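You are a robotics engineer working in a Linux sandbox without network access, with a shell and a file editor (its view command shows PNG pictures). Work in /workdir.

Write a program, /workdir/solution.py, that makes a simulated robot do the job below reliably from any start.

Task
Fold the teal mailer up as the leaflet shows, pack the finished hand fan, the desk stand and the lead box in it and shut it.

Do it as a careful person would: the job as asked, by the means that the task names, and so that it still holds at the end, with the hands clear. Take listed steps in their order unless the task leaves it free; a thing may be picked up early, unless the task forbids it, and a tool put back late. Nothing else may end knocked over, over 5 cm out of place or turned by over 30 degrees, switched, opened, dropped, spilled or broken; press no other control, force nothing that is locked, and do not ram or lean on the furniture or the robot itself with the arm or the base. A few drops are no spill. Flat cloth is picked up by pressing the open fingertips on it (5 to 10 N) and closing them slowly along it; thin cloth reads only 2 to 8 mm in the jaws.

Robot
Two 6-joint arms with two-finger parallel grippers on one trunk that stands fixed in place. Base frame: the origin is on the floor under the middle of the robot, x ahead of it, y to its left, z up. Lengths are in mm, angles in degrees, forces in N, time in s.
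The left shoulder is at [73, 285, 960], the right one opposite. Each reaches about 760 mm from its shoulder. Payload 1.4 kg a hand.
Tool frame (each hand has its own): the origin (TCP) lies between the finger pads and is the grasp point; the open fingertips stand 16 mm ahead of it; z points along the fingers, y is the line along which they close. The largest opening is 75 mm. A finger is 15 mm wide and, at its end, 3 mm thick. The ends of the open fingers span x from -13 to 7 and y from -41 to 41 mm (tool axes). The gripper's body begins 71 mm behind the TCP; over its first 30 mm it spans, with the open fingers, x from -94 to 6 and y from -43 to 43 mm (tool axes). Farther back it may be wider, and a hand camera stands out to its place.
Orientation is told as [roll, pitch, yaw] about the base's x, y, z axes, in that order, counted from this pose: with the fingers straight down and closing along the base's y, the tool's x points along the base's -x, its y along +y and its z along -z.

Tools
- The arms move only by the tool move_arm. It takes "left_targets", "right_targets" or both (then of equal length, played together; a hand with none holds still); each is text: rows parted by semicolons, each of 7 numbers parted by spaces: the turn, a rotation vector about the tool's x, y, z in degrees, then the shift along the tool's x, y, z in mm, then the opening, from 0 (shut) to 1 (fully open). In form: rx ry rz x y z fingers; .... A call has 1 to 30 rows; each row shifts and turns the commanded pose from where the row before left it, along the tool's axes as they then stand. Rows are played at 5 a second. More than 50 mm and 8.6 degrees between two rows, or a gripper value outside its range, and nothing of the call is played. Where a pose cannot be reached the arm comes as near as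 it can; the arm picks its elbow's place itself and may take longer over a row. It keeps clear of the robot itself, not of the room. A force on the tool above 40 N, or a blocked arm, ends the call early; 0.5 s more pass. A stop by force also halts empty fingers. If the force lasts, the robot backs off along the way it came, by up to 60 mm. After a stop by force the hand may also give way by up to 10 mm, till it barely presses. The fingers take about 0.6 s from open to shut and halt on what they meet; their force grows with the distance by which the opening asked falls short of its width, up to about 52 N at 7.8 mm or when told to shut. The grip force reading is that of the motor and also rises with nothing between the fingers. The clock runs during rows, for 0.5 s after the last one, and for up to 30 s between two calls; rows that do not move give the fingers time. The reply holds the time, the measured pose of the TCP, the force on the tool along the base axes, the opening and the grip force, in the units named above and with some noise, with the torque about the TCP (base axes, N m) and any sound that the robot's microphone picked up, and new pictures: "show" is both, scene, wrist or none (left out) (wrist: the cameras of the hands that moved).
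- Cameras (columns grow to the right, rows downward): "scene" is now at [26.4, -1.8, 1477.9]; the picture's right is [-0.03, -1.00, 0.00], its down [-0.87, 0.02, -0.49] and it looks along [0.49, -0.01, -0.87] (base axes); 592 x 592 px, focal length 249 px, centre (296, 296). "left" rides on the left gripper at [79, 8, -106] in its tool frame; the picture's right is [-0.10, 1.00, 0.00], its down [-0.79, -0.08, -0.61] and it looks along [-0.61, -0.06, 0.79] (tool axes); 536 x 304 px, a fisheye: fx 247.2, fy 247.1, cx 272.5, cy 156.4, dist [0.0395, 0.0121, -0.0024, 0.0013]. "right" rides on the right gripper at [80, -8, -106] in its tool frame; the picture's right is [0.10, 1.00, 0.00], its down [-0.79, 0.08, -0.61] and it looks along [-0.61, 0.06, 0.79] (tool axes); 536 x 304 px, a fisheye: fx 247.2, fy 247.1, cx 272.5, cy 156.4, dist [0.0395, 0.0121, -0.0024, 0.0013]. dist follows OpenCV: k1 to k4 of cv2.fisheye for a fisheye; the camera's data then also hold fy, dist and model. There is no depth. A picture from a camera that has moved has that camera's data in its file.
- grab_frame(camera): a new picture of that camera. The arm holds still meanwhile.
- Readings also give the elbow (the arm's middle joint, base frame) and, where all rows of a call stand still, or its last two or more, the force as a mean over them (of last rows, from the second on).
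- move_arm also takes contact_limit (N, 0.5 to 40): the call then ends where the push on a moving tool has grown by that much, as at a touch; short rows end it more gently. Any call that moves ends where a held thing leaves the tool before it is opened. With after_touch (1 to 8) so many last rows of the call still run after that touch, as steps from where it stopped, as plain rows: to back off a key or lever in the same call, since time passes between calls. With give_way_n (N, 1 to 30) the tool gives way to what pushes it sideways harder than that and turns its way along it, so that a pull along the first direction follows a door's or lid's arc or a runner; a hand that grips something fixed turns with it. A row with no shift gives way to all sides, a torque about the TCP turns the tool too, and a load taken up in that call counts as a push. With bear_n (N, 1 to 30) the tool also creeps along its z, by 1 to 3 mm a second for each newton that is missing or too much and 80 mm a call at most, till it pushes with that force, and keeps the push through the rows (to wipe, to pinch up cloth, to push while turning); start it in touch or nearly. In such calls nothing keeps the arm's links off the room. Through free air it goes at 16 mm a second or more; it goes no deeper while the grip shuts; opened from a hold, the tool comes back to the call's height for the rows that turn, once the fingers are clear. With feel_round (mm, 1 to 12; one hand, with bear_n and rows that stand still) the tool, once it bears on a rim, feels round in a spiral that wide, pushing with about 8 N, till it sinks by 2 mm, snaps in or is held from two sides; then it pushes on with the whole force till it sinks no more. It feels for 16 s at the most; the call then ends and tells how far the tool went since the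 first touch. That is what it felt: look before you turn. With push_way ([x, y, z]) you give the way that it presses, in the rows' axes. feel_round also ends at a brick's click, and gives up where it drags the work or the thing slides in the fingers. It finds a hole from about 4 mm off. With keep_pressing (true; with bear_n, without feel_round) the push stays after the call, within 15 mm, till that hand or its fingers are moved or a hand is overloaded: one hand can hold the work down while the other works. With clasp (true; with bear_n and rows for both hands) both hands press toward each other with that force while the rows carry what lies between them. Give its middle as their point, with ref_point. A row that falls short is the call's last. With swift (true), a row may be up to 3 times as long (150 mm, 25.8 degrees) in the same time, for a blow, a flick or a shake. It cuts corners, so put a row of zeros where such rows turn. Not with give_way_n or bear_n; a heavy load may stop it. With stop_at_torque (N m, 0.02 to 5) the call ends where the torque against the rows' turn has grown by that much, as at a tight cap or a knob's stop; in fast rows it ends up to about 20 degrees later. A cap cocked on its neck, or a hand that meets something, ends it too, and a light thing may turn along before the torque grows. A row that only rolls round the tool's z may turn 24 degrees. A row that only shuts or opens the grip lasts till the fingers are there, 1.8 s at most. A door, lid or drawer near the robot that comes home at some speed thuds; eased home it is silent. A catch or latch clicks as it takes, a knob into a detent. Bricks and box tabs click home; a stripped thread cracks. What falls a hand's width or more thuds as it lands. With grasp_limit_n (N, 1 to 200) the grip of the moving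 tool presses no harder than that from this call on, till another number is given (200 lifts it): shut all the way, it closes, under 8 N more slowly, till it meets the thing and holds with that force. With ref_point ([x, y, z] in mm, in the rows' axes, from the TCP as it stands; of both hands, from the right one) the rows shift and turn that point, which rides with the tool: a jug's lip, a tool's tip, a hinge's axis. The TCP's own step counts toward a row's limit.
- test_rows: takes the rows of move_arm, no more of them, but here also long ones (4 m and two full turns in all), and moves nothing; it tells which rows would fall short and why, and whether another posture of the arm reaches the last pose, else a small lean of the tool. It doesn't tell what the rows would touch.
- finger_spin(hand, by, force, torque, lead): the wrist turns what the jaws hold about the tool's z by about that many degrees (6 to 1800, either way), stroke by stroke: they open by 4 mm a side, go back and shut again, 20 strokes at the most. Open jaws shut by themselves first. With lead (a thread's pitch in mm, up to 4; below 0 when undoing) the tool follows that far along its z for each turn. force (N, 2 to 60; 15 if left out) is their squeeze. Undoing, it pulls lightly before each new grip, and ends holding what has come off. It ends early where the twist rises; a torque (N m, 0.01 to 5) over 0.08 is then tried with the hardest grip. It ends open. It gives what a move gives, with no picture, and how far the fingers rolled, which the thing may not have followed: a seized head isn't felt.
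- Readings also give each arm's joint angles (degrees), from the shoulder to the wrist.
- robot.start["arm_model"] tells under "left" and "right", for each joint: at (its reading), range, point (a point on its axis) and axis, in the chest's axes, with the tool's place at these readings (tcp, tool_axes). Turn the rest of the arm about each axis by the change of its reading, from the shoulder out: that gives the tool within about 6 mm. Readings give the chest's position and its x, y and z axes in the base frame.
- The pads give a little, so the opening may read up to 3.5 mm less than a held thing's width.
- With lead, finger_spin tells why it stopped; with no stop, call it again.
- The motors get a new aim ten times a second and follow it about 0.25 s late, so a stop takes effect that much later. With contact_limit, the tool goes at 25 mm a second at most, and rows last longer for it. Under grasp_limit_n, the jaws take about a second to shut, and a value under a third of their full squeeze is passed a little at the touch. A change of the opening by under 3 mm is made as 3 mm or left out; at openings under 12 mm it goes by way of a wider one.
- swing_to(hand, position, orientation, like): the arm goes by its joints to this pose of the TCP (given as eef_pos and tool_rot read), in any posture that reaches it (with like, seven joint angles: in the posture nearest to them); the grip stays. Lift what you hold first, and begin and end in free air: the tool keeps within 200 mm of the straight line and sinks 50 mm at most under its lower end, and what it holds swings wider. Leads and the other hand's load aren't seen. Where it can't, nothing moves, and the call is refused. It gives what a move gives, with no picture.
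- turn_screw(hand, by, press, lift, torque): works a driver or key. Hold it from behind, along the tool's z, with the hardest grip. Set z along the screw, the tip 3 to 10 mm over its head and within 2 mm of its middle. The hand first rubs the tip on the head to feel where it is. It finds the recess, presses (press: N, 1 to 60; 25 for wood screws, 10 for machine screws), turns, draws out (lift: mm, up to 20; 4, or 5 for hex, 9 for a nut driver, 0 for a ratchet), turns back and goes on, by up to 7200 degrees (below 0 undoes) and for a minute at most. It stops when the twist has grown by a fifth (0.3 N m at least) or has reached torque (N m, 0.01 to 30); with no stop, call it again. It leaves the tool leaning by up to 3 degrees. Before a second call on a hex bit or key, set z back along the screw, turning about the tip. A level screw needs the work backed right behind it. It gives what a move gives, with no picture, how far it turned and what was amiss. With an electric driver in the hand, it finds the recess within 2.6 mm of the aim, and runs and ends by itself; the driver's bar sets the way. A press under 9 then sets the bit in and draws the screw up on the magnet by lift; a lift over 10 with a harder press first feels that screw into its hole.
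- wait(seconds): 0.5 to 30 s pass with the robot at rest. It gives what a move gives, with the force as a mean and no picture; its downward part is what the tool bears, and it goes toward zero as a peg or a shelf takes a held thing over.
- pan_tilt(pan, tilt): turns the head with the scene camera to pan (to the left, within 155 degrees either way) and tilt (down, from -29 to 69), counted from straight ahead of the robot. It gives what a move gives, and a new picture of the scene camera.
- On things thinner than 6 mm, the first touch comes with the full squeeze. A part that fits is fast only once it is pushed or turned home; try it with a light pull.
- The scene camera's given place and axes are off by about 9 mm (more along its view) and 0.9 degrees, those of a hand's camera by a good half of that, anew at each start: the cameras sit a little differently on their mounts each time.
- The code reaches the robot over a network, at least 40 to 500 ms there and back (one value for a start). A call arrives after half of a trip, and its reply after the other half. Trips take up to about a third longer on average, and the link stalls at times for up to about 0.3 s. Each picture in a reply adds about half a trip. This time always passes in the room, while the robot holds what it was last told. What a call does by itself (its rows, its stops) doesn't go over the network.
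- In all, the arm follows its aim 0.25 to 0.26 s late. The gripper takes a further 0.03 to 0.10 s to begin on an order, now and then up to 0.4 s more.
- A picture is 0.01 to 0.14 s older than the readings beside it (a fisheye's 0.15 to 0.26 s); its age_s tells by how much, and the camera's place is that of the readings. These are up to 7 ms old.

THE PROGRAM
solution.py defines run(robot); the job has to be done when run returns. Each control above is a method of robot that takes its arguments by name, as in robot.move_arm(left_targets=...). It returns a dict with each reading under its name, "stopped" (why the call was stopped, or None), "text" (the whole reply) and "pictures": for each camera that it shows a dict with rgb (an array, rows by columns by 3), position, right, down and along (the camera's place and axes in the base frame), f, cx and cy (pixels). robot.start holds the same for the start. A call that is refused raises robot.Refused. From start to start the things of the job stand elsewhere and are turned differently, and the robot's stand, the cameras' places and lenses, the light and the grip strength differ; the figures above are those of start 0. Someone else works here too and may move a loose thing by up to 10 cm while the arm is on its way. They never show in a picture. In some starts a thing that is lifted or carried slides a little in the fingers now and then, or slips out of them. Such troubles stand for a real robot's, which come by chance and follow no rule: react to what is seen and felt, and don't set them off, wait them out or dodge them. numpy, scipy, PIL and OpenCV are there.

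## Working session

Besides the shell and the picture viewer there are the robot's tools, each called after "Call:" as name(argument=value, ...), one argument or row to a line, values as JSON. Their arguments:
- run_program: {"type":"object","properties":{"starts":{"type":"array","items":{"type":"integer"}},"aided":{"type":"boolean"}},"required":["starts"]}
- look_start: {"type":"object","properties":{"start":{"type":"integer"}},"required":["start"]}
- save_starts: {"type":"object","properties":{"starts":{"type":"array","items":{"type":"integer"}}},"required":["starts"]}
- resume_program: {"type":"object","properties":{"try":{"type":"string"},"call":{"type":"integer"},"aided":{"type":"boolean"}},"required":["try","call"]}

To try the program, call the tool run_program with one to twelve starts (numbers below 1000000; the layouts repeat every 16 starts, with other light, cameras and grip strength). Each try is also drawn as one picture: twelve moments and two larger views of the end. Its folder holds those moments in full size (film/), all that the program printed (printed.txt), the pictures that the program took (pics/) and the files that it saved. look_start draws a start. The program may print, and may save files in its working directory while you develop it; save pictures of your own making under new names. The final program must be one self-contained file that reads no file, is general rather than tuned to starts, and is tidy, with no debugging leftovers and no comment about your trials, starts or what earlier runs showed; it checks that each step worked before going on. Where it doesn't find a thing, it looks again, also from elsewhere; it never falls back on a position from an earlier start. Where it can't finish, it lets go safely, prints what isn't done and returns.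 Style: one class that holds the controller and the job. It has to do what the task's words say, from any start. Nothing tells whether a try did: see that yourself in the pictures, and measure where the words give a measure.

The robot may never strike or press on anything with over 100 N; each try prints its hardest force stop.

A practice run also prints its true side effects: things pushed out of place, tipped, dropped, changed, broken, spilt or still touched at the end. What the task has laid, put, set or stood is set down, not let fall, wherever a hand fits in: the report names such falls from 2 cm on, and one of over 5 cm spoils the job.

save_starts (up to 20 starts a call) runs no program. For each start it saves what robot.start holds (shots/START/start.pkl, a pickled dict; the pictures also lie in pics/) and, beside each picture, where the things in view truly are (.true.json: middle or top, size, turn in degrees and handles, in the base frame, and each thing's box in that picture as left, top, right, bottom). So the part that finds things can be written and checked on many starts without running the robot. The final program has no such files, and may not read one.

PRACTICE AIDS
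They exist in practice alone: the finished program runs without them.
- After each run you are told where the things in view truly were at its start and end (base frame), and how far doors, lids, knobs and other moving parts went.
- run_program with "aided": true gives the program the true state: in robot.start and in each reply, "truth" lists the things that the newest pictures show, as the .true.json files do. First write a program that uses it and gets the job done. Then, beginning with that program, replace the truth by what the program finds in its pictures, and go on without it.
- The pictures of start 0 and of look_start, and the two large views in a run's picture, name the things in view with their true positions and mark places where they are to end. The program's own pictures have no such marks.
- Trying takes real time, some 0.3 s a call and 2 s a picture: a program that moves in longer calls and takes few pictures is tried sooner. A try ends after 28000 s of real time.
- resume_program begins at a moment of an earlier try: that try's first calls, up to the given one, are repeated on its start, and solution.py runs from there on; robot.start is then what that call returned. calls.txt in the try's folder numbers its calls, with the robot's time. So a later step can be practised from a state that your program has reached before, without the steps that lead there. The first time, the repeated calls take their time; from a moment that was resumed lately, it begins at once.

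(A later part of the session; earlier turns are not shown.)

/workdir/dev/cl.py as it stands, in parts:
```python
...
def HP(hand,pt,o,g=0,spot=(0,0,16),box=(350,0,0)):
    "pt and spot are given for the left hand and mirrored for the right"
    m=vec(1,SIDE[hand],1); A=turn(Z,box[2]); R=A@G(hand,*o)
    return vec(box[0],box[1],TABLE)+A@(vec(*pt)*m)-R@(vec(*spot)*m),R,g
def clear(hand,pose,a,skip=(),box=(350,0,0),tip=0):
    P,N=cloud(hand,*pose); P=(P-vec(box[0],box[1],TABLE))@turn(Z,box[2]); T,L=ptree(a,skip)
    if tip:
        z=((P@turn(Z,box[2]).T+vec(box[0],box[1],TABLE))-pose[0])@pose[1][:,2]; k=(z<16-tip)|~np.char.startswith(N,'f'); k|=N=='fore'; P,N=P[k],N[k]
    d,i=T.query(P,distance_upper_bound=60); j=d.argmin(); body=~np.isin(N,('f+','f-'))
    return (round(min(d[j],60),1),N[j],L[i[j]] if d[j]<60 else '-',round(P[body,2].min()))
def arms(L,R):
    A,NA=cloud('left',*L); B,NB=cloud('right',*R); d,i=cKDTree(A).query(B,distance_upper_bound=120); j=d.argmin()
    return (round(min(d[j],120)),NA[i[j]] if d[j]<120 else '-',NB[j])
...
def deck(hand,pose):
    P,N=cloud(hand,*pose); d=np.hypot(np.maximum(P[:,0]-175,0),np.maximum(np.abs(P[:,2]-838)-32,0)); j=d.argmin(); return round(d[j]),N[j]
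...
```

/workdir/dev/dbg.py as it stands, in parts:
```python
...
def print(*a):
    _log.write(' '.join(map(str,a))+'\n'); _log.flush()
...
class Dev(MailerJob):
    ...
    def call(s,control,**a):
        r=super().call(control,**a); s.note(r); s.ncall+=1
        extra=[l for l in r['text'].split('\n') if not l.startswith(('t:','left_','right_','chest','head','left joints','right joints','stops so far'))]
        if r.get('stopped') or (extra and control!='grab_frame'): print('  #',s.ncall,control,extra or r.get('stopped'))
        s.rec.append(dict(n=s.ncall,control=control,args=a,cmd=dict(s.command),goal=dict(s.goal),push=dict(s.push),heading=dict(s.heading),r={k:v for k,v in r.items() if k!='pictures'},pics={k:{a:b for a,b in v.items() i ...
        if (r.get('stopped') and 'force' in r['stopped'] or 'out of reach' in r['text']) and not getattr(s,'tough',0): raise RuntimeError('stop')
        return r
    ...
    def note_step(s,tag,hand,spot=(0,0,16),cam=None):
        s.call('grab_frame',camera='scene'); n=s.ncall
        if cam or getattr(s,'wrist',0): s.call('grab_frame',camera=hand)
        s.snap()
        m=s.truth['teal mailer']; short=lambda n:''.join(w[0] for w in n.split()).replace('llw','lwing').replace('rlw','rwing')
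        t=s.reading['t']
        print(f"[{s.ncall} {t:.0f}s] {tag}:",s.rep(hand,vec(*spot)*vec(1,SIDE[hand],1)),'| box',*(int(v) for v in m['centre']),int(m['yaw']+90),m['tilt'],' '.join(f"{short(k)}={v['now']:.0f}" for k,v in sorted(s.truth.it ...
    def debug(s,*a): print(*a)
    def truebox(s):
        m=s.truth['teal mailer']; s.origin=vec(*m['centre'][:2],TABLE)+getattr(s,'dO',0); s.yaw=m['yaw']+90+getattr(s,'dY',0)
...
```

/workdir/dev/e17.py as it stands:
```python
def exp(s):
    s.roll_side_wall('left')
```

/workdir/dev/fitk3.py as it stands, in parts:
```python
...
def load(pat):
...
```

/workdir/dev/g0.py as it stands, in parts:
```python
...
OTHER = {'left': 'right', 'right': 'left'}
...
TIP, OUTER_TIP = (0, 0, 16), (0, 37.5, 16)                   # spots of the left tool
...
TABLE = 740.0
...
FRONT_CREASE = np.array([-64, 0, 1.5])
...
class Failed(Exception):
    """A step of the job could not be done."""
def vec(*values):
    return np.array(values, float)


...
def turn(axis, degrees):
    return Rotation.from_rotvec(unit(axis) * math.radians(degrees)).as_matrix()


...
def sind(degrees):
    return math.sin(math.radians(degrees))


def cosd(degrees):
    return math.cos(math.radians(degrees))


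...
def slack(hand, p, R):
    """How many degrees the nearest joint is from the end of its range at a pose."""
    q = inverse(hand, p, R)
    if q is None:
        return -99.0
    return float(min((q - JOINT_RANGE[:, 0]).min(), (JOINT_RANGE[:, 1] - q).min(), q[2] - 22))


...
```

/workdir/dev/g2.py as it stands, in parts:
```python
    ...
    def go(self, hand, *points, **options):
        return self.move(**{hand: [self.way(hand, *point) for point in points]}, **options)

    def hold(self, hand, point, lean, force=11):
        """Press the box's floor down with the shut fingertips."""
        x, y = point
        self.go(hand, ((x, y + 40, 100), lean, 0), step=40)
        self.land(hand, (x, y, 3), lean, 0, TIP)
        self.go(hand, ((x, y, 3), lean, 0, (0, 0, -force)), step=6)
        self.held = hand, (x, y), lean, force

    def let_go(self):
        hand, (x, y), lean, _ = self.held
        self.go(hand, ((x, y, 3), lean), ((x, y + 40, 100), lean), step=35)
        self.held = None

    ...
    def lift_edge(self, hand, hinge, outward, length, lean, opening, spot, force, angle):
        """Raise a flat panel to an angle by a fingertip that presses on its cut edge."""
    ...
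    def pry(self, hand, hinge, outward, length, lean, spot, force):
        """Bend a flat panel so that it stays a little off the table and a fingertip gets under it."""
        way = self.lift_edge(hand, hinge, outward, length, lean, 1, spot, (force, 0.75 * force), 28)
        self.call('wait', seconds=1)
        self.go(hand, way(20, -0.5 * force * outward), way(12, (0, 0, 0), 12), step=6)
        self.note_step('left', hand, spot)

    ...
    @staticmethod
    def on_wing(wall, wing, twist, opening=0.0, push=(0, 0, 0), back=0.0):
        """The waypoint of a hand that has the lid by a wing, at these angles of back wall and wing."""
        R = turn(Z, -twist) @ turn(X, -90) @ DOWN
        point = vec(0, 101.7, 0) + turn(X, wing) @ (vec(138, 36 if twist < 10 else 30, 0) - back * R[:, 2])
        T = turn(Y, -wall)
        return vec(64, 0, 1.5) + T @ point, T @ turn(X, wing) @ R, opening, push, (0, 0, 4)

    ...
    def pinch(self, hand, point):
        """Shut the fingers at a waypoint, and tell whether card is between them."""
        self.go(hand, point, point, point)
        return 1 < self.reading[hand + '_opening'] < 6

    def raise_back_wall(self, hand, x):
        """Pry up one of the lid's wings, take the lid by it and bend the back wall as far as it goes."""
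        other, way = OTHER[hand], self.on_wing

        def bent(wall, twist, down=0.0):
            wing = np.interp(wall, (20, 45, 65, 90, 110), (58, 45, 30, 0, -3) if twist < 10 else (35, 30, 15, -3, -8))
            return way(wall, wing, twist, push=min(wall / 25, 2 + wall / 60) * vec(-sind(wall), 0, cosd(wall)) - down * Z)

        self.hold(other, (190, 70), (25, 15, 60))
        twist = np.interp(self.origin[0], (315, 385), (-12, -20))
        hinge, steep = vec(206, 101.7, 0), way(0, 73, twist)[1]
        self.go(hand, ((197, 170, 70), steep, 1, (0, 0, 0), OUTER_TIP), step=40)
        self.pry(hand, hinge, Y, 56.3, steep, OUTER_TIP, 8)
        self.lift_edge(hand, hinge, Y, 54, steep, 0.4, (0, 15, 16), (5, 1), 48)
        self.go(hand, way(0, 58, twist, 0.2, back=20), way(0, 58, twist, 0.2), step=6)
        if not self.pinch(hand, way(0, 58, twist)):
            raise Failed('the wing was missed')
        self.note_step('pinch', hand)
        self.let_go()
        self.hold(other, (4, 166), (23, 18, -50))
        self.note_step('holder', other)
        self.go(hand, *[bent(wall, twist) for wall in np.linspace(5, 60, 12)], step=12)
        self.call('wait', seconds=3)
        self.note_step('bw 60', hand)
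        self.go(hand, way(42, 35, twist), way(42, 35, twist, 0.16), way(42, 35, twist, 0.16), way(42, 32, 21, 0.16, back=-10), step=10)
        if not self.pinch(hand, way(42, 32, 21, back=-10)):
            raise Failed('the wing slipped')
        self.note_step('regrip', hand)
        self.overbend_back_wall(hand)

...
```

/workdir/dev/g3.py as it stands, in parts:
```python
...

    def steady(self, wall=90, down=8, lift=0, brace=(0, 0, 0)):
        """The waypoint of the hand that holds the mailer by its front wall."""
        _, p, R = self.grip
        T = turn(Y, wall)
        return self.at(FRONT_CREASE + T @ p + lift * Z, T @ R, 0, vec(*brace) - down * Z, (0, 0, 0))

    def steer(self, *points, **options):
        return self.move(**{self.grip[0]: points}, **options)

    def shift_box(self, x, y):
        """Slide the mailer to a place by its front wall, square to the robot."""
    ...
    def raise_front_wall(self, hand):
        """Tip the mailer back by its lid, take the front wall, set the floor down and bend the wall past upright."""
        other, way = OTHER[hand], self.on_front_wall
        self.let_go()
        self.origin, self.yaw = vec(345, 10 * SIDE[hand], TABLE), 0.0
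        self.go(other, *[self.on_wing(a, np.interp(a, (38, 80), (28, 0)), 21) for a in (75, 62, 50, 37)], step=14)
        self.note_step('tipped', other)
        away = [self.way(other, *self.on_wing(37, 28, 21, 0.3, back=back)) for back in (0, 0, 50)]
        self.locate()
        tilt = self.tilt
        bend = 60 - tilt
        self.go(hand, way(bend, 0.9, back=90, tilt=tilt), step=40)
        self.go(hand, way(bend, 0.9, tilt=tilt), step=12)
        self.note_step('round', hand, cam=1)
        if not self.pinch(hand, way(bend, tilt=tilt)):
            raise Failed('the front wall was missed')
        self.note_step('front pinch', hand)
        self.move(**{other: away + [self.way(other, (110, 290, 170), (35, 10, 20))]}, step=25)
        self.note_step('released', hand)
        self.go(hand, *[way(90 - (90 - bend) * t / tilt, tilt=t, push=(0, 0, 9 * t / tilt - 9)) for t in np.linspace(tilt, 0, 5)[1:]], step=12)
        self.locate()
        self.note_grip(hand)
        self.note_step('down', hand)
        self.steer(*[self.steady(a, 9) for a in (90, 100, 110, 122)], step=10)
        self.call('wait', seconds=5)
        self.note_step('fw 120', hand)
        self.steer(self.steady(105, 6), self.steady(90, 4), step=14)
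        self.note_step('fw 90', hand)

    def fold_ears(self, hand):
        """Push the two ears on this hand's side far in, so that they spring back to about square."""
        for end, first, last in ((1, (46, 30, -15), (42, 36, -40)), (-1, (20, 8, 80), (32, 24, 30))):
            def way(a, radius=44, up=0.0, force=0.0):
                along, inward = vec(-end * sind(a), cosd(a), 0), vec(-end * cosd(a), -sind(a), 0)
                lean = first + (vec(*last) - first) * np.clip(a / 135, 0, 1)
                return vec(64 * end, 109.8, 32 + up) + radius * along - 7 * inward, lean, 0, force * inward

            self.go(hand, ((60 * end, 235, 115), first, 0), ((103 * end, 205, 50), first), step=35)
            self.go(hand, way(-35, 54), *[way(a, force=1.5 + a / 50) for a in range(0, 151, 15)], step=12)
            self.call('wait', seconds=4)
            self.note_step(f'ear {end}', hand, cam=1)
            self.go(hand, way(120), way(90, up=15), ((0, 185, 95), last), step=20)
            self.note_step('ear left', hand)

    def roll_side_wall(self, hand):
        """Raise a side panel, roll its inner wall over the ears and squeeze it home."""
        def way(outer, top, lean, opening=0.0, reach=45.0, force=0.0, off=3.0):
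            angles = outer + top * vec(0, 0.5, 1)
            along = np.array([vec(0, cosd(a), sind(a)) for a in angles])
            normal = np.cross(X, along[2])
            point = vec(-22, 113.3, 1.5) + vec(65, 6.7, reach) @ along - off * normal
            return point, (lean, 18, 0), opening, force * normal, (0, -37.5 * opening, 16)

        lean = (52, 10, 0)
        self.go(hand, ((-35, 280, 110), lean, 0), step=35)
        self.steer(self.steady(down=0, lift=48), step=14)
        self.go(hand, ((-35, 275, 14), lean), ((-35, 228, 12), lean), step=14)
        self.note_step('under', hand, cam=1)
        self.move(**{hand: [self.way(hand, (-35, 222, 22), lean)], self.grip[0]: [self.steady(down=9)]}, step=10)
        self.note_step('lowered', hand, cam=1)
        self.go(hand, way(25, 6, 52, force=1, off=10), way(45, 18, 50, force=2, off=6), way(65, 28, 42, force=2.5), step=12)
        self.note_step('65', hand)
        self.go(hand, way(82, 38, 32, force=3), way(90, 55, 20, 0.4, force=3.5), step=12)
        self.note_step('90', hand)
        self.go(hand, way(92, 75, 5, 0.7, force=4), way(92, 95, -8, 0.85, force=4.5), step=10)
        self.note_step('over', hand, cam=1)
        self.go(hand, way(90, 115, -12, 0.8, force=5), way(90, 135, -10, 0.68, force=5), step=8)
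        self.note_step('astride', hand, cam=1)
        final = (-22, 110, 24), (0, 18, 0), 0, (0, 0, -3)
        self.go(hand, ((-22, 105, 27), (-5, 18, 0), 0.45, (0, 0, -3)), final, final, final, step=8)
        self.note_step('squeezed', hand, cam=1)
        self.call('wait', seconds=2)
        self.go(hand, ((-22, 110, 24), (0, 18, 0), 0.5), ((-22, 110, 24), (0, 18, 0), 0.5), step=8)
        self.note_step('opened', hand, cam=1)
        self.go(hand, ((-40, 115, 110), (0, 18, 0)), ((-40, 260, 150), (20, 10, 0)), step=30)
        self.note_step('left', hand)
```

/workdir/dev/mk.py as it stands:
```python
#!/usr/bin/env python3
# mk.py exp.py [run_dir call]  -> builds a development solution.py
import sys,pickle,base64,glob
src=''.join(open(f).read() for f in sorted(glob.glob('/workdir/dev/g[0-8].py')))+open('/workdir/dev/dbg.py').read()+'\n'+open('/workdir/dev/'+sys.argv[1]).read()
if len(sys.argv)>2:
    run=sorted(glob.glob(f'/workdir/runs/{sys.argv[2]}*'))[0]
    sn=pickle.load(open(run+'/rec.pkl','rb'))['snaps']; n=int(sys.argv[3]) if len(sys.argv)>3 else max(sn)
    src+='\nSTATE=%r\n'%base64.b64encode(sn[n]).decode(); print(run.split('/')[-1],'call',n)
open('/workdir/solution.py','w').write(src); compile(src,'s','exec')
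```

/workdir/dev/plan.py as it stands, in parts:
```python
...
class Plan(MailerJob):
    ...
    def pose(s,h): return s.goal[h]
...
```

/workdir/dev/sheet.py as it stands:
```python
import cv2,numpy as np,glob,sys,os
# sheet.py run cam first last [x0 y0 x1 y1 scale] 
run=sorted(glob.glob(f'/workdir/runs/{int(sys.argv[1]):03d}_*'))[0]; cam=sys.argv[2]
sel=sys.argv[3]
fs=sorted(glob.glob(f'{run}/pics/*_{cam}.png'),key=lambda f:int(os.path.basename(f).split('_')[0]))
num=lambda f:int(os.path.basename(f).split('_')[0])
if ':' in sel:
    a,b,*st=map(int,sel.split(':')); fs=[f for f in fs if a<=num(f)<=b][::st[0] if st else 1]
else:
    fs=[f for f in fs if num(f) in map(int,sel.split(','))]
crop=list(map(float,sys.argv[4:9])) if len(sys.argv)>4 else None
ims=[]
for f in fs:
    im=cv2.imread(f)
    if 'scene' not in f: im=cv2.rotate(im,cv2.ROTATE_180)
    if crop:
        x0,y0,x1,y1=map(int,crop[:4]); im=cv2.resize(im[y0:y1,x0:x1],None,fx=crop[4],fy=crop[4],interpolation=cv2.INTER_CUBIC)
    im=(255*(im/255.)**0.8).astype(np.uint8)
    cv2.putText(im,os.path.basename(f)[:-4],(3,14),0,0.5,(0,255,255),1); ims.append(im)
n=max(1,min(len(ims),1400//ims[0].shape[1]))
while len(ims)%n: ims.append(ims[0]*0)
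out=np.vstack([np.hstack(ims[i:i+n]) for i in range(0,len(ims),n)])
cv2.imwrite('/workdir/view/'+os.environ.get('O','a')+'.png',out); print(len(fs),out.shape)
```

Call:
resume_program(
  try="044_start0",
  call=133,
  aided=true,
)

```text
start 0: the program ran to its end; ended at 255 s after 27 calls; force stops 0; side effects: fan box front is still touched; picture: runs/045_start0/film.png
truly, at the start (base frame, mm): teal mailer middle [402.0, -107.0, 741.0], turned -88.0 degrees; finished hand fan middle [641.0, 224.0, 762.0], turned 95.0 degrees; teal mailer inside top [406.0, -107.0, 743.0], turned -88.0 degrees; desk stand middle [478.0, -407.0, 753.0], turned -51.0 degrees; lead box middle [575.0, -397.0, 751.0], turned 175.0 degrees; teal mailer left front ear middle [303.0, 29.0, 741.0], turned to -0.0 degrees (shut 90.0, open 0.0); teal mailer front wall middle [306.0, -109.0, 741.0], turned to 0.0 degrees (shut 90.0, open 0.0); teal mailer left outer wall middle [398.0, 39.0, 741.0], turned to 0.0 degrees (shut 90.0, open 0.0); teal mailer left wall top middle [397.0, 75.0, 741.0], turned to 0.0 degrees (shut 90.0, open 0.0); teal mailer left inner wall middle [396.0, 110.0, 741.0], turned to 0.0 degrees (shut 90.0, open 0.0); teal mailer left back ear middle [493.0, 35.0, 741.0], turned to 0.0 degrees (shut 90.0, open 0.0); folded orange t-shirt middle [510.0, -624.0, 769.0], turned -89.0 degrees; teal mailer right front ear middle [311.0, -248.0, 741.0], turned to -0.0 degrees (shut 90.0, open 0.0); folded orange t-shirt middle [516.0, -632.0, 749.0], turned -91.0 degrees; teal mailer back wall middle [499.0, -104.0, 741.0], turned to -0.0 degrees (shut 90.0, open 0.0); teal mailer right outer wall middle [406.0, -253.0, 741.0], turned to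 0.0 degrees (shut 90.0, open 0.0)
truly, at the end (base frame, mm): teal mailer middle [363.0, -43.0, 742.0], turned -90.0 degrees; finished hand fan middle [641.0, 224.0, 762.0], turned 95.0 degrees; teal mailer inside top [367.0, -43.0, 743.0], turned -90.0 degrees; lead box middle [575.0, -397.0, 751.0], turned 175.0 degrees; teal mailer front wall middle [300.0, -42.0, 774.0], turned to 91.1 degrees (shut 90.0, open 0.0); teal mailer right front ear middle [299.0, -181.0, 773.0], turned to 0.8 degrees (shut 90.0, open 0.0); teal mailer right outer wall middle [362.0, -189.0, 742.0], turned to 0.3 degrees (shut 90.0, open 0.0); teal mailer right wall top middle [362.0, -224.0, 742.0], turned to 1.0 degrees (shut 90.0, open 0.0); teal mailer back wall middle [440.0, -43.0, 772.0], turned to 67.2 degrees (shut 90.0, open 0.0); teal mailer left inner wall middle [364.0, 101.0, 828.0], turned to 45.4 degrees (shut 90.0, open 0.0); teal mailer right back ear middle [440.0, -182.0, 769.0], turned to -4.3 degrees (shut 90.0, open 0.0); teal mailer right inner wall middle [362.0, -260.0, 743.0], turned to -0.0 degrees (shut 90.0, open 0.0); teal mailer left wall top middle [364.0, 113.0, 795.0], turned to 17.6 degrees (shut 90.0, open 0.0); teal mailer left front ear middle [329.0, 62.0, 772.0], turned to 101.2 degrees (shut 90.0, open 0.0); teal mailer right lid wing middle [475.0, -170.0, 860.0], turned to -0.3 degrees (shut 90.0, open 0.0); teal mailer left outer wall middle [364.0, 91.0, 767.0], turned to 51.1 degrees (shut 90.0, open 0.0)
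truly, parts that move: teal mailer left front ear turns from 90 (shut) to 0 (open) degrees: -0 at the start, -0 to 172 on the way, 101.2 at the end; teal mailer front wall turns from 90 (shut) to 0 (open) degrees: 0 at the start, 0 to 122.1 on the way, 91.1 at the end; teal mailer left outer wall turns from 90 (shut) to 0 (open) degrees: 0 at the start, 0 to 91 on the way, 51.1 at the end; teal mailer left wall top turns from 90 (shut) to 0 (open) degrees: 0 at the start, 0 to 39.3 on the way, 17.6 at the end; teal mailer left inner wall turns from 90 (shut) to 0 (open) degrees: 0 at the start, 0 to 85.2 on the way, 45.4 at the end; teal mailer left back ear turns from 90 (shut) to 0 (open) degrees: 0 at the start, -6.8 to 148 on the way, 96.1 at the end; teal mailer right front ear turns from 90 (shut) to 0 (open) degrees: -0 at the start, -0 to 1.4 on the way, 0.8 at the end; teal mailer back wall turns from 90 (shut) to 0 (open) degrees: -0 at the start, -0 to 74 on the way, 67.2 at the end
```

```bash
cd /workdir; cat runs/045_start0/log.txt; ls runs/045_start0/pics | head -40
```

```text
[138 232s] under: l [-35.  229.6  11.6] e=[ 0.   1.6 -0.4] r=0.4 F=[ 1.8  1.8 -1.7] o=0.0 | box 364 -40 766 0 21 bw=66 fw=69 lbe=86 lfe=101 low=2 rbe=-4
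[141 234s] lowered: l [-33.9 224.   18.8] e=[ 1.1  2.  -3.2] r=1.0 F=[ 0.4  2.5 -1.9] o=0.0 | box 362 -42 742 0 0 bw=66 fw=91 lbe=86 lfe=101 liw=6 low=11 lwt=6 rbe=-4
[143 238s] 65: l [-24.2 136.3 117.9] e=[-2.2 -6.4  5.8] r=1.9 F=[-1.2  0.9 -0.3] o=0.0 | box 363 -43 742 0 0 bw=66 fw=91 lbe=86 lfe=101 liw=7 lwing=10 low=73 lwt=7
[145 241s] 90: l [-24.9  77.  100.5] e=[ -3.7 -12.2   4.9] r=3.1 F=[-2.   1.5  1.5] o=30.2 | box 363 -43 741 0 0 bw=66 fw=91 lbe=97 lfe=101 liw=14 lwing=10 low=91 lwt=39
[148 243s] over: l [-23.2  81.   72.7] e=[ -0.5 -11.5   0.1] r=3.2 F=[-2.2  1.7  4.2] o=64.1 | box 363 -43 741 0 0 bw=66 fw=91 lbe=93 lfe=101 liw=73 lwing=10 low=90 lwt=23
[151 245s] astride: l [-21.7  88.1  70.8] e=[  1.  -10.1  27.1] r=1.9 F=[-3.7 -4.6 21. ] o=51.6 | box 363 -43 741 0 0 bw=66 fw=91 lbe=89 lfe=101 liw=85 lwing=10 low=89 lwt=16
[154 248s] squeezed: l [-22.6 105.2  72.1] e=[-0.6 -4.8 48.1] r=1.8 F=[-7.6  3.8 30.8] o=0.0 | box 363 -43 741 0 0 bw=67 fw=91 lbe=96 lfe=111 liw=61 lwing=10 low=91 lwt=30
[158 252s] opened: l [-21.5  87.2  75.9] e=[  0.5 -22.8  51.9] r=5.9 F=[-8.5 -0.  26. ] o=37.8 | box 363 -43 741 0 0 bw=67 fw=91 lbe=96 lfe=101 liw=57 lwing=10 low=91 lwt=32
[160 255s] left: l [-37.9 262.  149.9] e=[ 2.1  2.  -0.1] r=2.3 F=[-2.1  0.3  0.2] o=38.0 | box 363 -43 742 0 0 bw=67 fw=91 lfe=101 liw=45 lwt=18 rbe=-4
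== MARK end call 160 t 254.9
168_scene.json
168_scene.png
172_scene.json
172_scene.png
173_left.json
173_left.png
175_scene.json
175_scene.png
176_left.json
176_left.png
178_scene.json
178_scene.png
180_scene.json
180_scene.png
182_scene.json
182_scene.png
183_left.json
183_left.png
185_scene.json
185_scene.png
186_left.json
186_left.png
188_scene.json
188_scene.png
189_left.json
189_left.png
192_scene.json
192_scene.png
193_left.json
193_left.png
195_scene.json
195_scene.png
```

```bash
cd /workdir; python3 dev/sheet.py 45 scene 175:189 200 210 400 370 2.2; O=b python3 dev/sheet.py 45 left 183:189 130 0 430 304 1.3
```

```text
6 (704, 1320, 3)
3 (395, 1170, 3)
```

View /workdir/view/a.png

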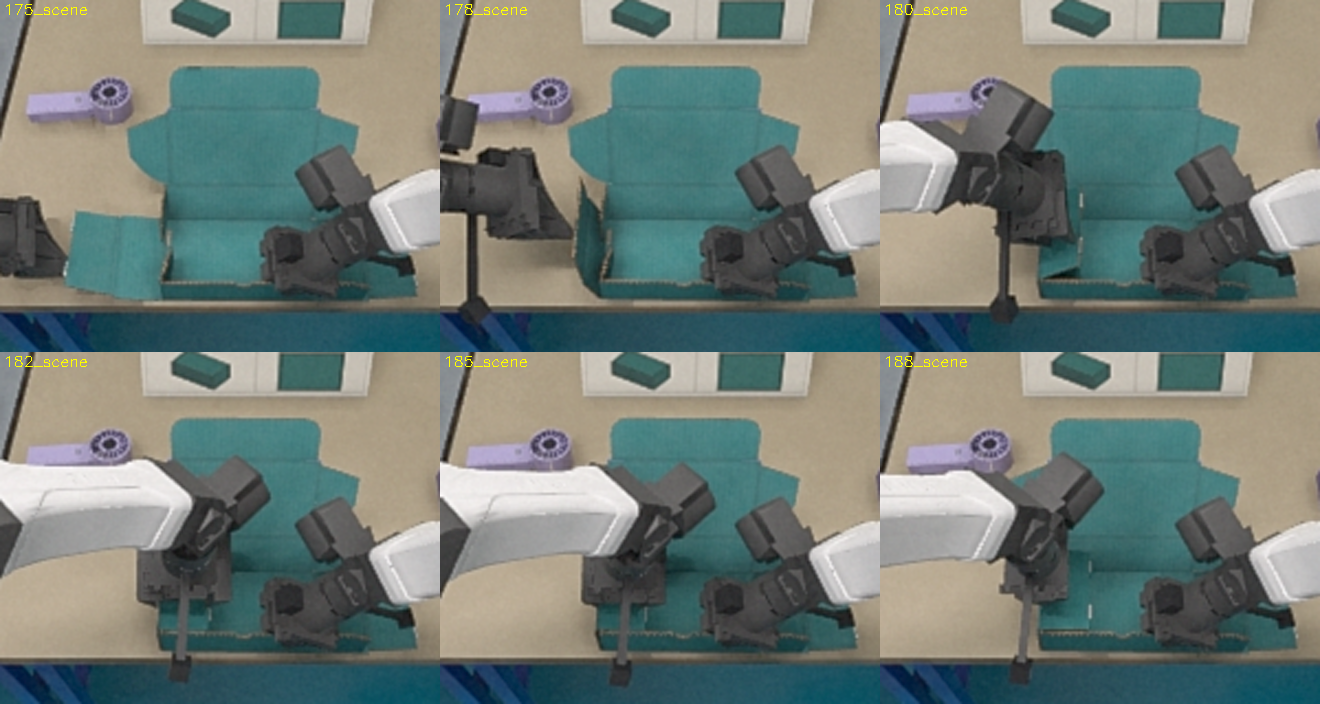

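View /workdir/view/b.png

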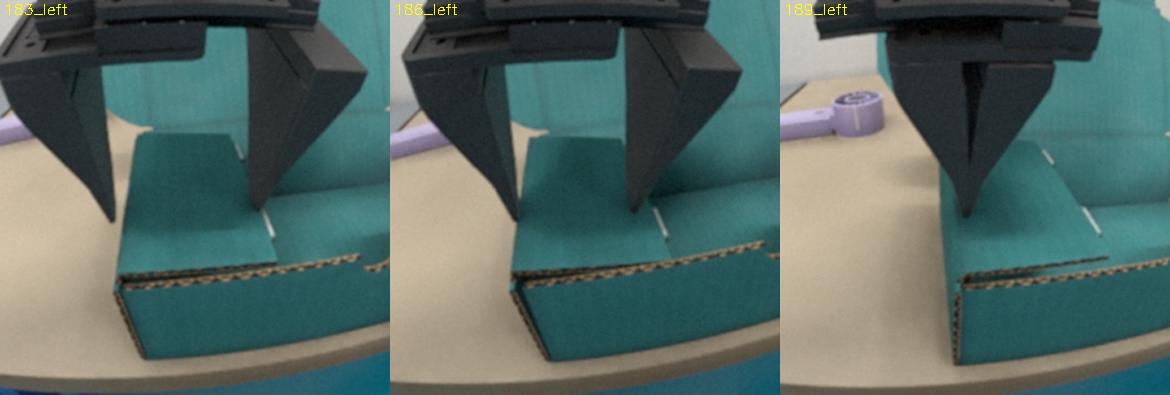

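```bash
cd /workdir; python3 - <<'E'
s=open('dev/g3.py').read()
a=s.index("        self.go(hand, way(25, 6, 52"); b=s.index("        self.note_step('squeezed'")
s=s[:a]+'''        self.follow_grip()
        self.go(hand, way(25, 6, 52, off=10), way(45, 18, 50, off=6), way(65, 28, 42, force=1), step=12)
        self.note_step('65', hand)
        self.go(hand, way(82, 38, 32, force=1), way(90, 55, 18, 0.5, force=1.5), step=12)
        self.note_step('90', hand)
        self.go(hand, way(90, 75, 2, 0.9, force=2), way(90, 95, -12, 1, force=3), step=10)
        self.note_step('over', hand, cam=1)
        self.go(hand, way(90, 110, -12, 1, force=4), way(90, 122, -10, 0.95, force=4), step=8)
        self.note_step('astride', hand, cam=1)
        final = (-22, 110, 24), (0, 18, 0), 0, (0, 0, -3)
        self.go(hand, *[((-22, y, z), (lean, 18, 0), opening, (0, 0, -3))
                        for y, z, lean, opening in ((103, 32, -9, 0.8), (104, 29, -7, 0.62), (106, 26, -4, 0.42), (108, 24, -2, 0.22))], step=8)
        self.note_step('closing', hand, cam=1)
        self.go(hand, final, final, final, step=8)
'''+s[b:]
s=s.replace("reach=45.0","reach=43.0")
s=s.replace("    def steady(self","""    def follow_grip(self):
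        \"\"\"Tell the mailer's place from the hand that holds its front wall.\"\"\"
        hand, p, R = self.grip
        place, axes = self.pose(hand)
        normal = axes @ R.T @ Z
        self.yaw = math.degrees(math.atan2(normal[1], normal[0]))
        self.origin = (place - axes @ R.T @ p - self.axes() @ FRONT_CREASE) * (1, 1, 0) + TABLE * Z
        self.debug('  grip says', self.origin, round(self.yaw, 1))

    def steady(self""")
s=s.replace("(90, 100, 110, 122)","(90, 100, 110)").replace("self.steer(self.steady(105, 6), self.steady(90, 4), step=14)","self.steer(self.steady(100, 6), self.steady(90, 4), step=14)")
s=s.replace("*[way(a, force=1.5 + a / 50) for a in range(0, 151, 15)]","*[way(a, force=1 + a / 70) for a in np.linspace(0, 130 + 10 * end, 10)]")
open('dev/g3.py','w').write(s)
E
python3 dev/mk.py e17.py 044_start0 133
```

```text
044_start0 call 133
```

Call:
resume_program(
  try="044_start0",
  call=133,
  aided=true,
)

```text
start 0: the program ran to its end; ended at 257 s after 30 calls; force stops 0; side effects: fan box front is still touched; picture: runs/046_start0/film.png
truly, at the start (base frame, mm): teal mailer middle [402.0, -107.0, 741.0], turned -88.0 degrees; finished hand fan middle [641.0, 224.0, 762.0], turned 95.0 degrees; teal mailer inside top [406.0, -107.0, 743.0], turned -88.0 degrees; desk stand middle [478.0, -407.0, 753.0], turned -51.0 degrees; lead box middle [575.0, -397.0, 751.0], turned 175.0 degrees; teal mailer left front ear middle [303.0, 29.0, 741.0], turned to -0.0 degrees (shut 90.0, open 0.0); teal mailer front wall middle [306.0, -109.0, 741.0], turned to 0.0 degrees (shut 90.0, open 0.0); teal mailer left outer wall middle [398.0, 39.0, 741.0], turned to 0.0 degrees (shut 90.0, open 0.0); teal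 mailer left wall top middle [397.0, 75.0, 741.0], turned to 0.0 degrees (shut 90.0, open 0.0); teal mailer left inner wall middle [396.0, 110.0, 741.0], turned to 0.0 degrees (shut 90.0, open 0.0); teal mailer left back ear middle [493.0, 35.0, 741.0], turned to 0.0 degrees (shut 90.0, open 0.0); folded orange t-shirt middle [510.0, -624.0, 769.0], turned -89.0 degrees; teal mailer right front ear middle [311.0, -248.0, 741.0], turned to -0.0 degrees (shut 90.0, open 0.0); folded orange t-shirt middle [516.0, -632.0, 749.0], turned -91.0 degrees; teal mailer back wall middle [499.0, -104.0, 741.0], turned to -0.0 degrees (shut 90.0, open 0.0); teal mailer right outer wall middle [406.0, -253.0, 741.0], turned to 0.0 degrees (shut 90.0, open 0.0)
truly, at the end (base frame, mm): teal mailer middle [363.0, -42.0, 742.0], turned -90.0 degrees; finished hand fan middle [641.0, 224.0, 762.0], turned 95.0 degrees; teal mailer inside top [367.0, -42.0, 743.0], turned -90.0 degrees; lead box middle [575.0, -397.0, 751.0], turned 175.0 degrees; teal mailer front wall middle [300.0, -42.0, 774.0], turned to 91.2 degrees (shut 90.0, open 0.0); teal mailer right front ear middle [299.0, -181.0, 773.0], turned to 0.8 degrees (shut 90.0, open 0.0); teal mailer right outer wall middle [362.0, -188.0, 742.0], turned to 0.3 degrees (shut 90.0, open 0.0); teal mailer right wall top middle [362.0, -224.0, 742.0], turned to 1.0 degrees (shut 90.0, open 0.0); teal mailer back wall middle [439.0, -43.0, 772.0], turned to 68.2 degrees (shut 90.0, open 0.0); teal mailer right back ear middle [440.0, -181.0, 770.0], turned to -4.3 degrees (shut 90.0, open 0.0); teal mailer left inner wall middle [364.0, 95.0, 824.0], turned to 59.3 degrees (shut 90.0, open 0.0); teal mailer left wall top middle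 [364.0, 113.0, 796.0], turned to 16.1 degrees (shut 90.0, open 0.0); teal mailer right inner wall middle [362.0, -260.0, 743.0], turned to -0.0 degrees (shut 90.0, open 0.0); teal mailer left front ear middle [329.0, 62.0, 772.0], turned to 101.2 degrees (shut 90.0, open 0.0); teal mailer left outer wall middle [364.0, 91.0, 767.0], turned to 51.6 degrees (shut 90.0, open 0.0); teal mailer right lid wing middle [473.0, -169.0, 861.0], turned to -0.3 degrees (shut 90.0, open 0.0)
truly, parts that move: teal mailer left front ear turns from 90 (shut) to 0 (open) degrees: -0 at the start, -0 to 113.9 on the way, 101.2 at the end; teal mailer front wall turns from 90 (shut) to 0 (open) degrees: 0 at the start, 0 to 91.2 on the way, 91.2 at the end; teal mailer left outer wall turns from 90 (shut) to 0 (open) degrees: 0 at the start, 0 to 91.1 on the way, 51.6 at the end; teal mailer left wall top turns from 90 (shut) to 0 (open) degrees: 0 at the start, 0 to 27 on the way, 16.1 at the end; teal mailer left inner wall turns from 90 (shut) to 0 (open) degrees: 0 at the start, 0 to 102.9 on the way, 59.3 at the end; teal mailer left back ear turns from 90 (shut) to 0 (open) degrees: 0 at the start, 0 to 97.2 on the way, 92.7 at the end; teal mailer right front ear turns from 90 (shut) to 0 (open) degrees: -0 at the start, -0 to 0.8 on the way, 0.8 at the end; teal mailer back wall turns from 90 (shut) to 0 (open) degrees: -0 at the start, -0 to 68.2 on the way, 68.2 at the end
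```

```bash
cd /workdir; cat runs/046_start0/log.txt; python3 dev/sheet.py 46 left 180:200 130 0 430 304 0.9
```

```text
[138 232s] under: l [-34.5 229.8  11.4] e=[ 0.5  1.8 -0.6] r=0.4 F=[ 1.8  1.9 -1.7] o=0.0 | box 364 -40 766 0 21 bw=66 fw=69 lbe=86 lfe=101 low=2 rbe=-4
[141 234s] lowered: l [-32.9 224.4  19.1] e=[ 2.1  2.4 -2.9] r=1.0 F=[ 0.7  3.  -1.8] o=0.0 | box 362 -42 742 0 0 bw=66 fw=91 lbe=86 lfe=101 liw=6 low=11 lwt=7 rbe=-4
  grip says [367.7 -44.8 740. ] -0.3
[143 238s] 65: l [-23.5 140.9 112.6] e=[-1.5 -1.9  2.5] r=0.7 F=[-1.3  0.9 -0.4] o=0.0 | box 363 -42 742 0 0 bw=66 fw=91 lbe=86 lfe=101 liw=6 lwing=10 low=72 rbe=-4
[145 241s] 90: l [-23.3  84.5 100.1] e=[ -2.2 -10.    6.2] r=2.7 F=[-2.   1.6  1.4] o=38.0 | box 363 -42 741 0 0 bw=66 fw=91 lbe=97 lfe=101 liw=14 lwing=10 low=91 rbe=-4
[148 243s] over: l [-22.   89.1  79.1] e=[  1.2 -12.8   1.2] r=3.0 F=[-2.1  1.9  3.2] o=75.0 | box 363 -42 741 0 0 bw=66 fw=91 lbe=93 lfe=101 liw=66 lwing=10 low=90 lwt=27 rbe=-4
[151 245s] astride: l [-20.8  92.9  68.1] e=[  2.1 -11.6  12.5] r=2.7 F=[-0.8 -3.5  9.2] o=71.0 | box 363 -42 741 0 0 bw=66 fw=91 lbe=91 lfe=101 liw=89 lwing=10 low=90 lwt=13 rbe=-4
[154 247s] closing: l [-22.3 100.4  66.7] e=[-0.3 -7.6 42.7] r=2.7 F=[-4.8  5.  25.9] o=30.9 | box 363 -42 741 0 0 bw=67 fw=91 lbe=91 lfe=108 liw=101 lwing=10 low=91 lwt=4 rbe=-4
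[157 249s] squeezed: l [-22.1 103.1  66.9] e=[-0.1 -6.9 42.9] r=2.6 F=[-6.2  5.4 27.5] o=26.7 | box 363 -42 741 0 0 bw=67 fw=91 lbe=91 lfe=104 liw=102 lwing=10 low=91 lwt=3 rbe=-4
[161 254s] opened: l [-21.  104.7  66.2] e=[ 1.  -5.3 42.2] r=2.4 F=[-4.9  3.9 23.8] o=37.2 | box 363 -42 741 0 0 bw=68 fw=91 lbe=93 lfe=114 liw=94 lwing=10 low=91 lwt=12 rbe=-4
[163 256s] left: l [-37.  260.3 150.3] e=[3.  0.3 0.3] r=2.4 F=[-1.9 -0.1 -0.4] o=37.7 | box 363 -42 742 0 0 bw=68 fw=91 lfe=101 liw=59 low=52 lwt=16 rbe=-4
== MARK end call 163 t 256.5
5 (274, 1350, 3)
```

View /workdir/view/a.png

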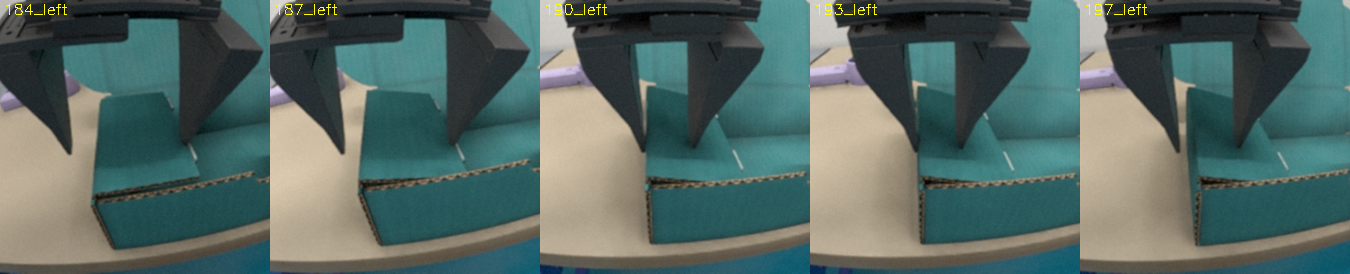

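```bash
cd /workdir; cat > dev/tr.py <<'E'
import pickle,sys,glob,numpy as np
run=sorted(glob.glob(f'/workdir/runs/{int(sys.argv[1]):03d}_*'))[0]
R=pickle.load(open(run+'/rec.pkl','rb'))['rec']
for r in R:
    if r['n'] in map(int,sys.argv[2].split(',')):
        T={t['name'].replace('teal mailer ',''):t for t in r['r'].get('truth') or []}; c=np.array(T['teal mailer']['centre'])
        print(r['n'],r['r']['t'],c,'; '.join(f"{k} {np.round(np.array(t['centre'])-c).astype(int).tolist()} {t.get('now','')} tilt{t.get('tilt')}" for k,t in T.items() if any(w in k for w in sys.argv[3:])))
E
python3 dev/tr.py 42 84,86,88,90,92 lid back tuck; python3 dev/tr.py 32 91,93,95,99 lid back tuck
```

```text
Traceback (most recent call last):
  File "/workdir/dev/tr.py", line 7, in <module>
    print(r['n'],r['r']['t'],c,'; '.join(f"{k} {np.round(np.array(t['centre'])-c).astype(int).tolist()} {t.get('now','')} tilt{t.get('tilt')}" for k,t in T.items() if any(w in k for w in sys.argv[3:])))
                 ~~~~~~^^^^^
KeyError: 't'
Traceback (most recent call last):
  File "/workdir/dev/tr.py", line 7, in <module>
    print(r['n'],r['r']['t'],c,'; '.join(f"{k} {np.round(np.array(t['centre'])-c).astype(int).tolist()} {t.get('now','')} tilt{t.get('tilt')}" for k,t in T.items() if any(w in k for w in sys.argv[3:])))
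                 ~~~~~~^^^^^
KeyError: 't'
```

```bash
cd /workdir; sed -i "s/r\['r'\]\['t'\],//" dev/tr.py; python3 dev/tr.py 42 84,86,88,90,92 lid back tuck; python3 dev/tr.py 32 91,93,95,99 lid back tuck
```

```text
84 [384.  -9. 742.] left lid wing [43, 126, 128] -2.5 tiltNone; right back ear [65, -137, 30] -0.1 tiltNone; left back ear [58, 140, 33] 0.1 tiltNone; right lid wing [48, -126, 126] 0.2 tiltNone; lid [45, 0, 126] 7.6 tiltNone
86 [383. -11. 741.] left lid wing [-15, 126, 106] -5.8 tiltNone; right back ear [51, -136, 25] -0.1 tiltNone; right lid wing [-7, -126, 104] 0.2 tiltNone; left back ear [39, 141, 25] 0.1 tiltNone
88 [386. -14. 741.] left lid wing [-47, 125, 72] -5.6 tiltNone; right back ear [47, -136, 24] -9.0 tiltNone; right lid wing [-39, -128, 70] 0.2 tiltNone; left back ear [37, 140, 24] -8.8 tiltNone; lid [-43, -1, 70] 12.0 tiltNone
90 [386. -14. 741.] left lid wing [-50, 124, 69] -6.4 tiltNone; right back ear [49, -135, 26] -19.1 tiltNone; right lid wing [-41, -128, 67] 0.2 tiltNone; left back ear [38, 139, 26] -19.1 tiltNone; lid [-45, -2, 67] 8.4 tiltNone
92 [394. -16. 741.] left lid wing [70, 127, 129] 0.6 tiltNone; right back ear [71, -138, 31] -6.8 tiltNone; left back ear [68, 139, 31] -6.8 tiltNone; right lid wing [73, -126, 129] 0.2 tiltNone; lid [72, 1, 128] 1.0 tiltNone
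91 [339. -33. 741.] left lid wing [19, 124, 112] 5.7 tiltNone; left back ear [70, 129, 28] 0.0 tiltNone; right lid wing [-16, -126, 113] 0.2 tiltNone; lid [3, -1, 112] 4.3 tiltNone; right back ear [29, -145, 28] 0.1 tiltNone; tuck flap [-42, 6, 191] -1.0 tiltNone
93 [347. -44. 741.] left lid wing [-20, 130, 82] 1.8 tiltNone; left back ear [58, 133, 23] -2.6 tiltNone; lid [-33, 4, 82] 6.3 tiltNone; right lid wing [-48, -121, 83] 0.2 tiltNone; right back ear [26, -142, 23] -2.6 tiltNone; tuck flap [-105, 13, 137] -1.0 tiltNone
95 [348. -44. 741.] left lid wing [-21, 130, 82] 1.6 tiltNone; left back ear [58, 133, 23] -4.6 tiltNone; lid [-34, 4, 82] 5.7 tiltNone; right lid wing [-49, -121, 82] 0.2 tiltNone; right back ear [26, -142, 23] -4.6 tiltNone; tuck flap [-107, 13, 137] -1.0 tiltNone
99 [362. -14. 741.] right lid wing [68, -140, 126] 0.2 tiltNone; right back ear [47, -149, 31] -1.1 tiltNone; left lid wing [105, 109, 127] 15.8 tiltNone; left back ear [94, 124, 31] -1.1 tiltNone
```

```bash
cd /workdir
cat > dev/t.py <<'E'
exec(open('/workdir/dev/plan.py').read())
for x in (380,400):
  box=(x,0,0); s=Plan(box); H=HP('right',(4,166,3),(23,18,-50),0,box=box)
  print(x,[(a,l,clear('right',H,dict(bw=a,lid=l,rbe=-25),('base','row','riw','rwt'),box)[:3]) for a,l in ((145,10),(155,10),(160,5),(160,12))])
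  for a,w in ((150,-8),(160,-15),(165,-20),(170,-25)):
    P=s.way('left',*s.on_wing(a,w,21))[:3]
    print(a,w,'slack',round(slack('left',*P[:2])),'deck',deck('left',P),clear('left',P,dict(bw=a-4,lid=8,llw=w),('llw','lid'),box),arms(P,H))
E
python3 dev/t.py
```

```text
380 [(145, 10, (np.float64(24.1), np.str_('cam'), np.str_('rlw'))), (155, 10, (np.float64(25.8), np.str_('f+'), np.str_('rbe'))), (160, 5, (np.float64(22.5), np.str_('f+'), np.str_('rbe'))), (160, 12, (np.float64(22.5), np.str_('f+'), np.str_('rbe')))]
150 -8 slack 7 deck (28, np.str_('l4')) (np.float64(43.6), np.str_('f-'), np.str_('tf'), 54) (120, '-', np.str_('f+'))
160 -15 slack 6 deck (12, np.str_('l4')) (np.float64(43.8), np.str_('f+'), np.str_('tf'), 39) (120, '-', np.str_('f+'))
165 -20 slack -1 deck (8, np.str_('l4')) (np.float64(35.8), np.str_('f-'), np.str_('low'), 34) (120, '-', np.str_('f+'))
170 -25 slack -6 deck (3, np.str_('l4')) (np.float64(26.8), np.str_('f-'), np.str_('low'), 29) (120, '-', np.str_('f+'))
400 [(145, 10, (np.float64(24.1), np.str_('cam'), np.str_('rlw'))), (155, 10, (np.float64(25.8), np.str_('f+'), np.str_('rbe'))), (160, 5, (np.float64(22.5), np.str_('f+'), np.str_('rbe'))), (160, 12, (np.float64(22.5), np.str_('f+'), np.str_('rbe')))]
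150 -8 slack 12 deck (36, np.str_('l4')) (np.float64(43.6), np.str_('f-'), np.str_('tf'), 54) (120, '-', np.str_('f+'))
160 -15 slack 5 deck (18, np.str_('l4')) (np.float64(43.8), np.str_('f+'), np.str_('tf'), 39) (120, '-', np.str_('f+'))
165 -20 slack -2 deck (13, np.str_('l4')) (np.float64(35.8), np.str_('f-'), np.str_('low'), 34) (120, '-', np.str_('f+'))
170 -25 slack -8 deck (6, np.str_('l4')) (np.float64(26.8), np.str_('f-'), np.str_('low'), 29) (120, '-', np.str_('f+'))
```

```bash
cd /workdir; python3 - <<'E'
s=open('dev/g2.py').read()
s=s.replace("""    def on_wing(wall, wing, twist, opening=0.0, push=(0, 0, 0), back=0.0):""","""    def on_wing(wall, wing, twist, opening=0.0, push=(0, 0, 0), back=0.0, lid=0.0):""")
s=s.replace("""(vec(138, 36 if twist < 10 else 30, 0) - back * R[:, 2])
        T = turn(Y, -wall)
        return vec(64, 0, 1.5) + T @ point, T""","""(vec(73, 36 if twist < 10 else 30, 0) - back * R[:, 2])
        T = turn(Y, -wall - lid)
        return vec(64 + 65 * cosd(wall), 0, 1.5 + 65 * sind(wall)) + T @ point, T""")
a=s.index("    def raise_back_wall")
s=s[:a]+'''    def take_wing(self, hand):
        """Pry up one of the lid's wings and pinch it."""
        way = self.on_wing
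        self.hold(OTHER[hand], (190, 70), (25, 15, 60))
        twist = np.interp(self.origin[0], (315, 385), (-12, -20))
        hinge, steep = vec(206, 101.7, 0), way(0, 73, twist)[1]
        self.go(hand, ((197, 170, 70), steep, 1, (0, 0, 0), OUTER_TIP), step=40)
        self.pry(hand, hinge, Y, 56.3, steep, OUTER_TIP, 8)
        self.lift_edge(hand, hinge, Y, 54, steep, 0.4, (0, 15, 16), (5, 1), 48)
        self.go(hand, way(0, 58, twist, 0.2, back=20), way(0, 58, twist, 0.2), step=6)
        if not self.pinch(hand, way(0, 58, twist)):
            raise Failed('the wing was missed')
        self.note_step('pinch', hand)
        self.let_go()
        return twist

    def lift_back_wall(self, hand, twist):
        """Raise lid and back wall half way, and take the wing anew with the hand turned for the rest."""
        way = self.on_wing
        self.go(hand, *[way(a, np.interp(a, (20, 45, 65), (58, 45, 30)), twist,
                            push=min(a / 25, 2 + a / 60) * vec(-sind(a), 0, cosd(a))) for a in np.linspace(5, 60, 12)], step=12)
        self.call('wait', seconds=3)
        self.note_step('bw 60', hand)
        self.go(hand, way(42, 35, twist), way(42, 35, twist, 0.16), way(42, 35, twist, 0.16), way(42, 32, 21, 0.16, back=-10), step=10)
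        if not self.pinch(hand, way(42, 32, 21, back=-10)):
            raise Failed('the wing slipped')
        self.note_step('regrip', hand, cam=1)

    def overbend_back_wall(self, hand):
        """Bend the back wall so far that it springs back to about upright."""
        def way(wall, down, ahead):
            return self.on_wing(wall, np.interp(wall, (45, 65, 90, 150), (30, 15, -3, -12)), 21,
                                push=ahead * vec(-sind(wall), 0, cosd(wall)) - down * Z, lid=np.interp(wall, (135, 160), (0, -7)))

        for part in np.array_split(np.linspace(54, 160, 18), 4):
            self.go(hand, *[way(a, np.interp(a, (70, 95), (0, 7)), 2 + a / 60) for a in part], step=12)
            self.note_step(f'bw {part[-1]:.0f}', hand)
        self.call('wait', seconds=6)
        self.note_step('held', hand)
        self.go(hand, *[way(a, (a - 80) / 12, 0) for a in (150, 130, 115, 100, 90)], step=18)
        self.note_step('back', hand)

    def raise_back_wall(self, hand):
        twist = self.take_wing(hand)
        self.hold(OTHER[hand], (4, 166), (23, 18, -50))
        self.note_step('holder', OTHER[hand])
        self.lift_back_wall(hand, twist)
        self.overbend_back_wall(hand)

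'''
open('dev/g2.py','w').write(s)
s=open('dev/g3.py').read()
s=s.replace("(90, 100, 110)]","(90, 100, 108)]").replace("def steady(self, wall=90,","def steady(self, wall=88,")
s=s.replace("for a in (75, 62, 50, 37)]","for a in (80, 68, 56, 45)]").replace("self.on_wing(37, 28, 21, 0.3","self.on_wing(45, 20, 21, 0.3").replace("np.interp(a, (38, 80), (28, 0)), 21)","np.interp(a, (45, 80), (20, 0)), 21)")
open('dev/g3.py','w').write(s)
E
cat > dev/e16.py <<'E'
def exp(s):
    s.lift_back_wall('left',-20); s.overbend_back_wall('left')
    s.truebox(); s.raise_front_wall('right'); s.shift_box(375,-40); s.note_step('shifted','right'); s.fold_ears('left'); s.roll_side_wall('left')
E
python3 dev/mk.py e16.py 042_start0 74
```

```text
042_start0 call 74
```

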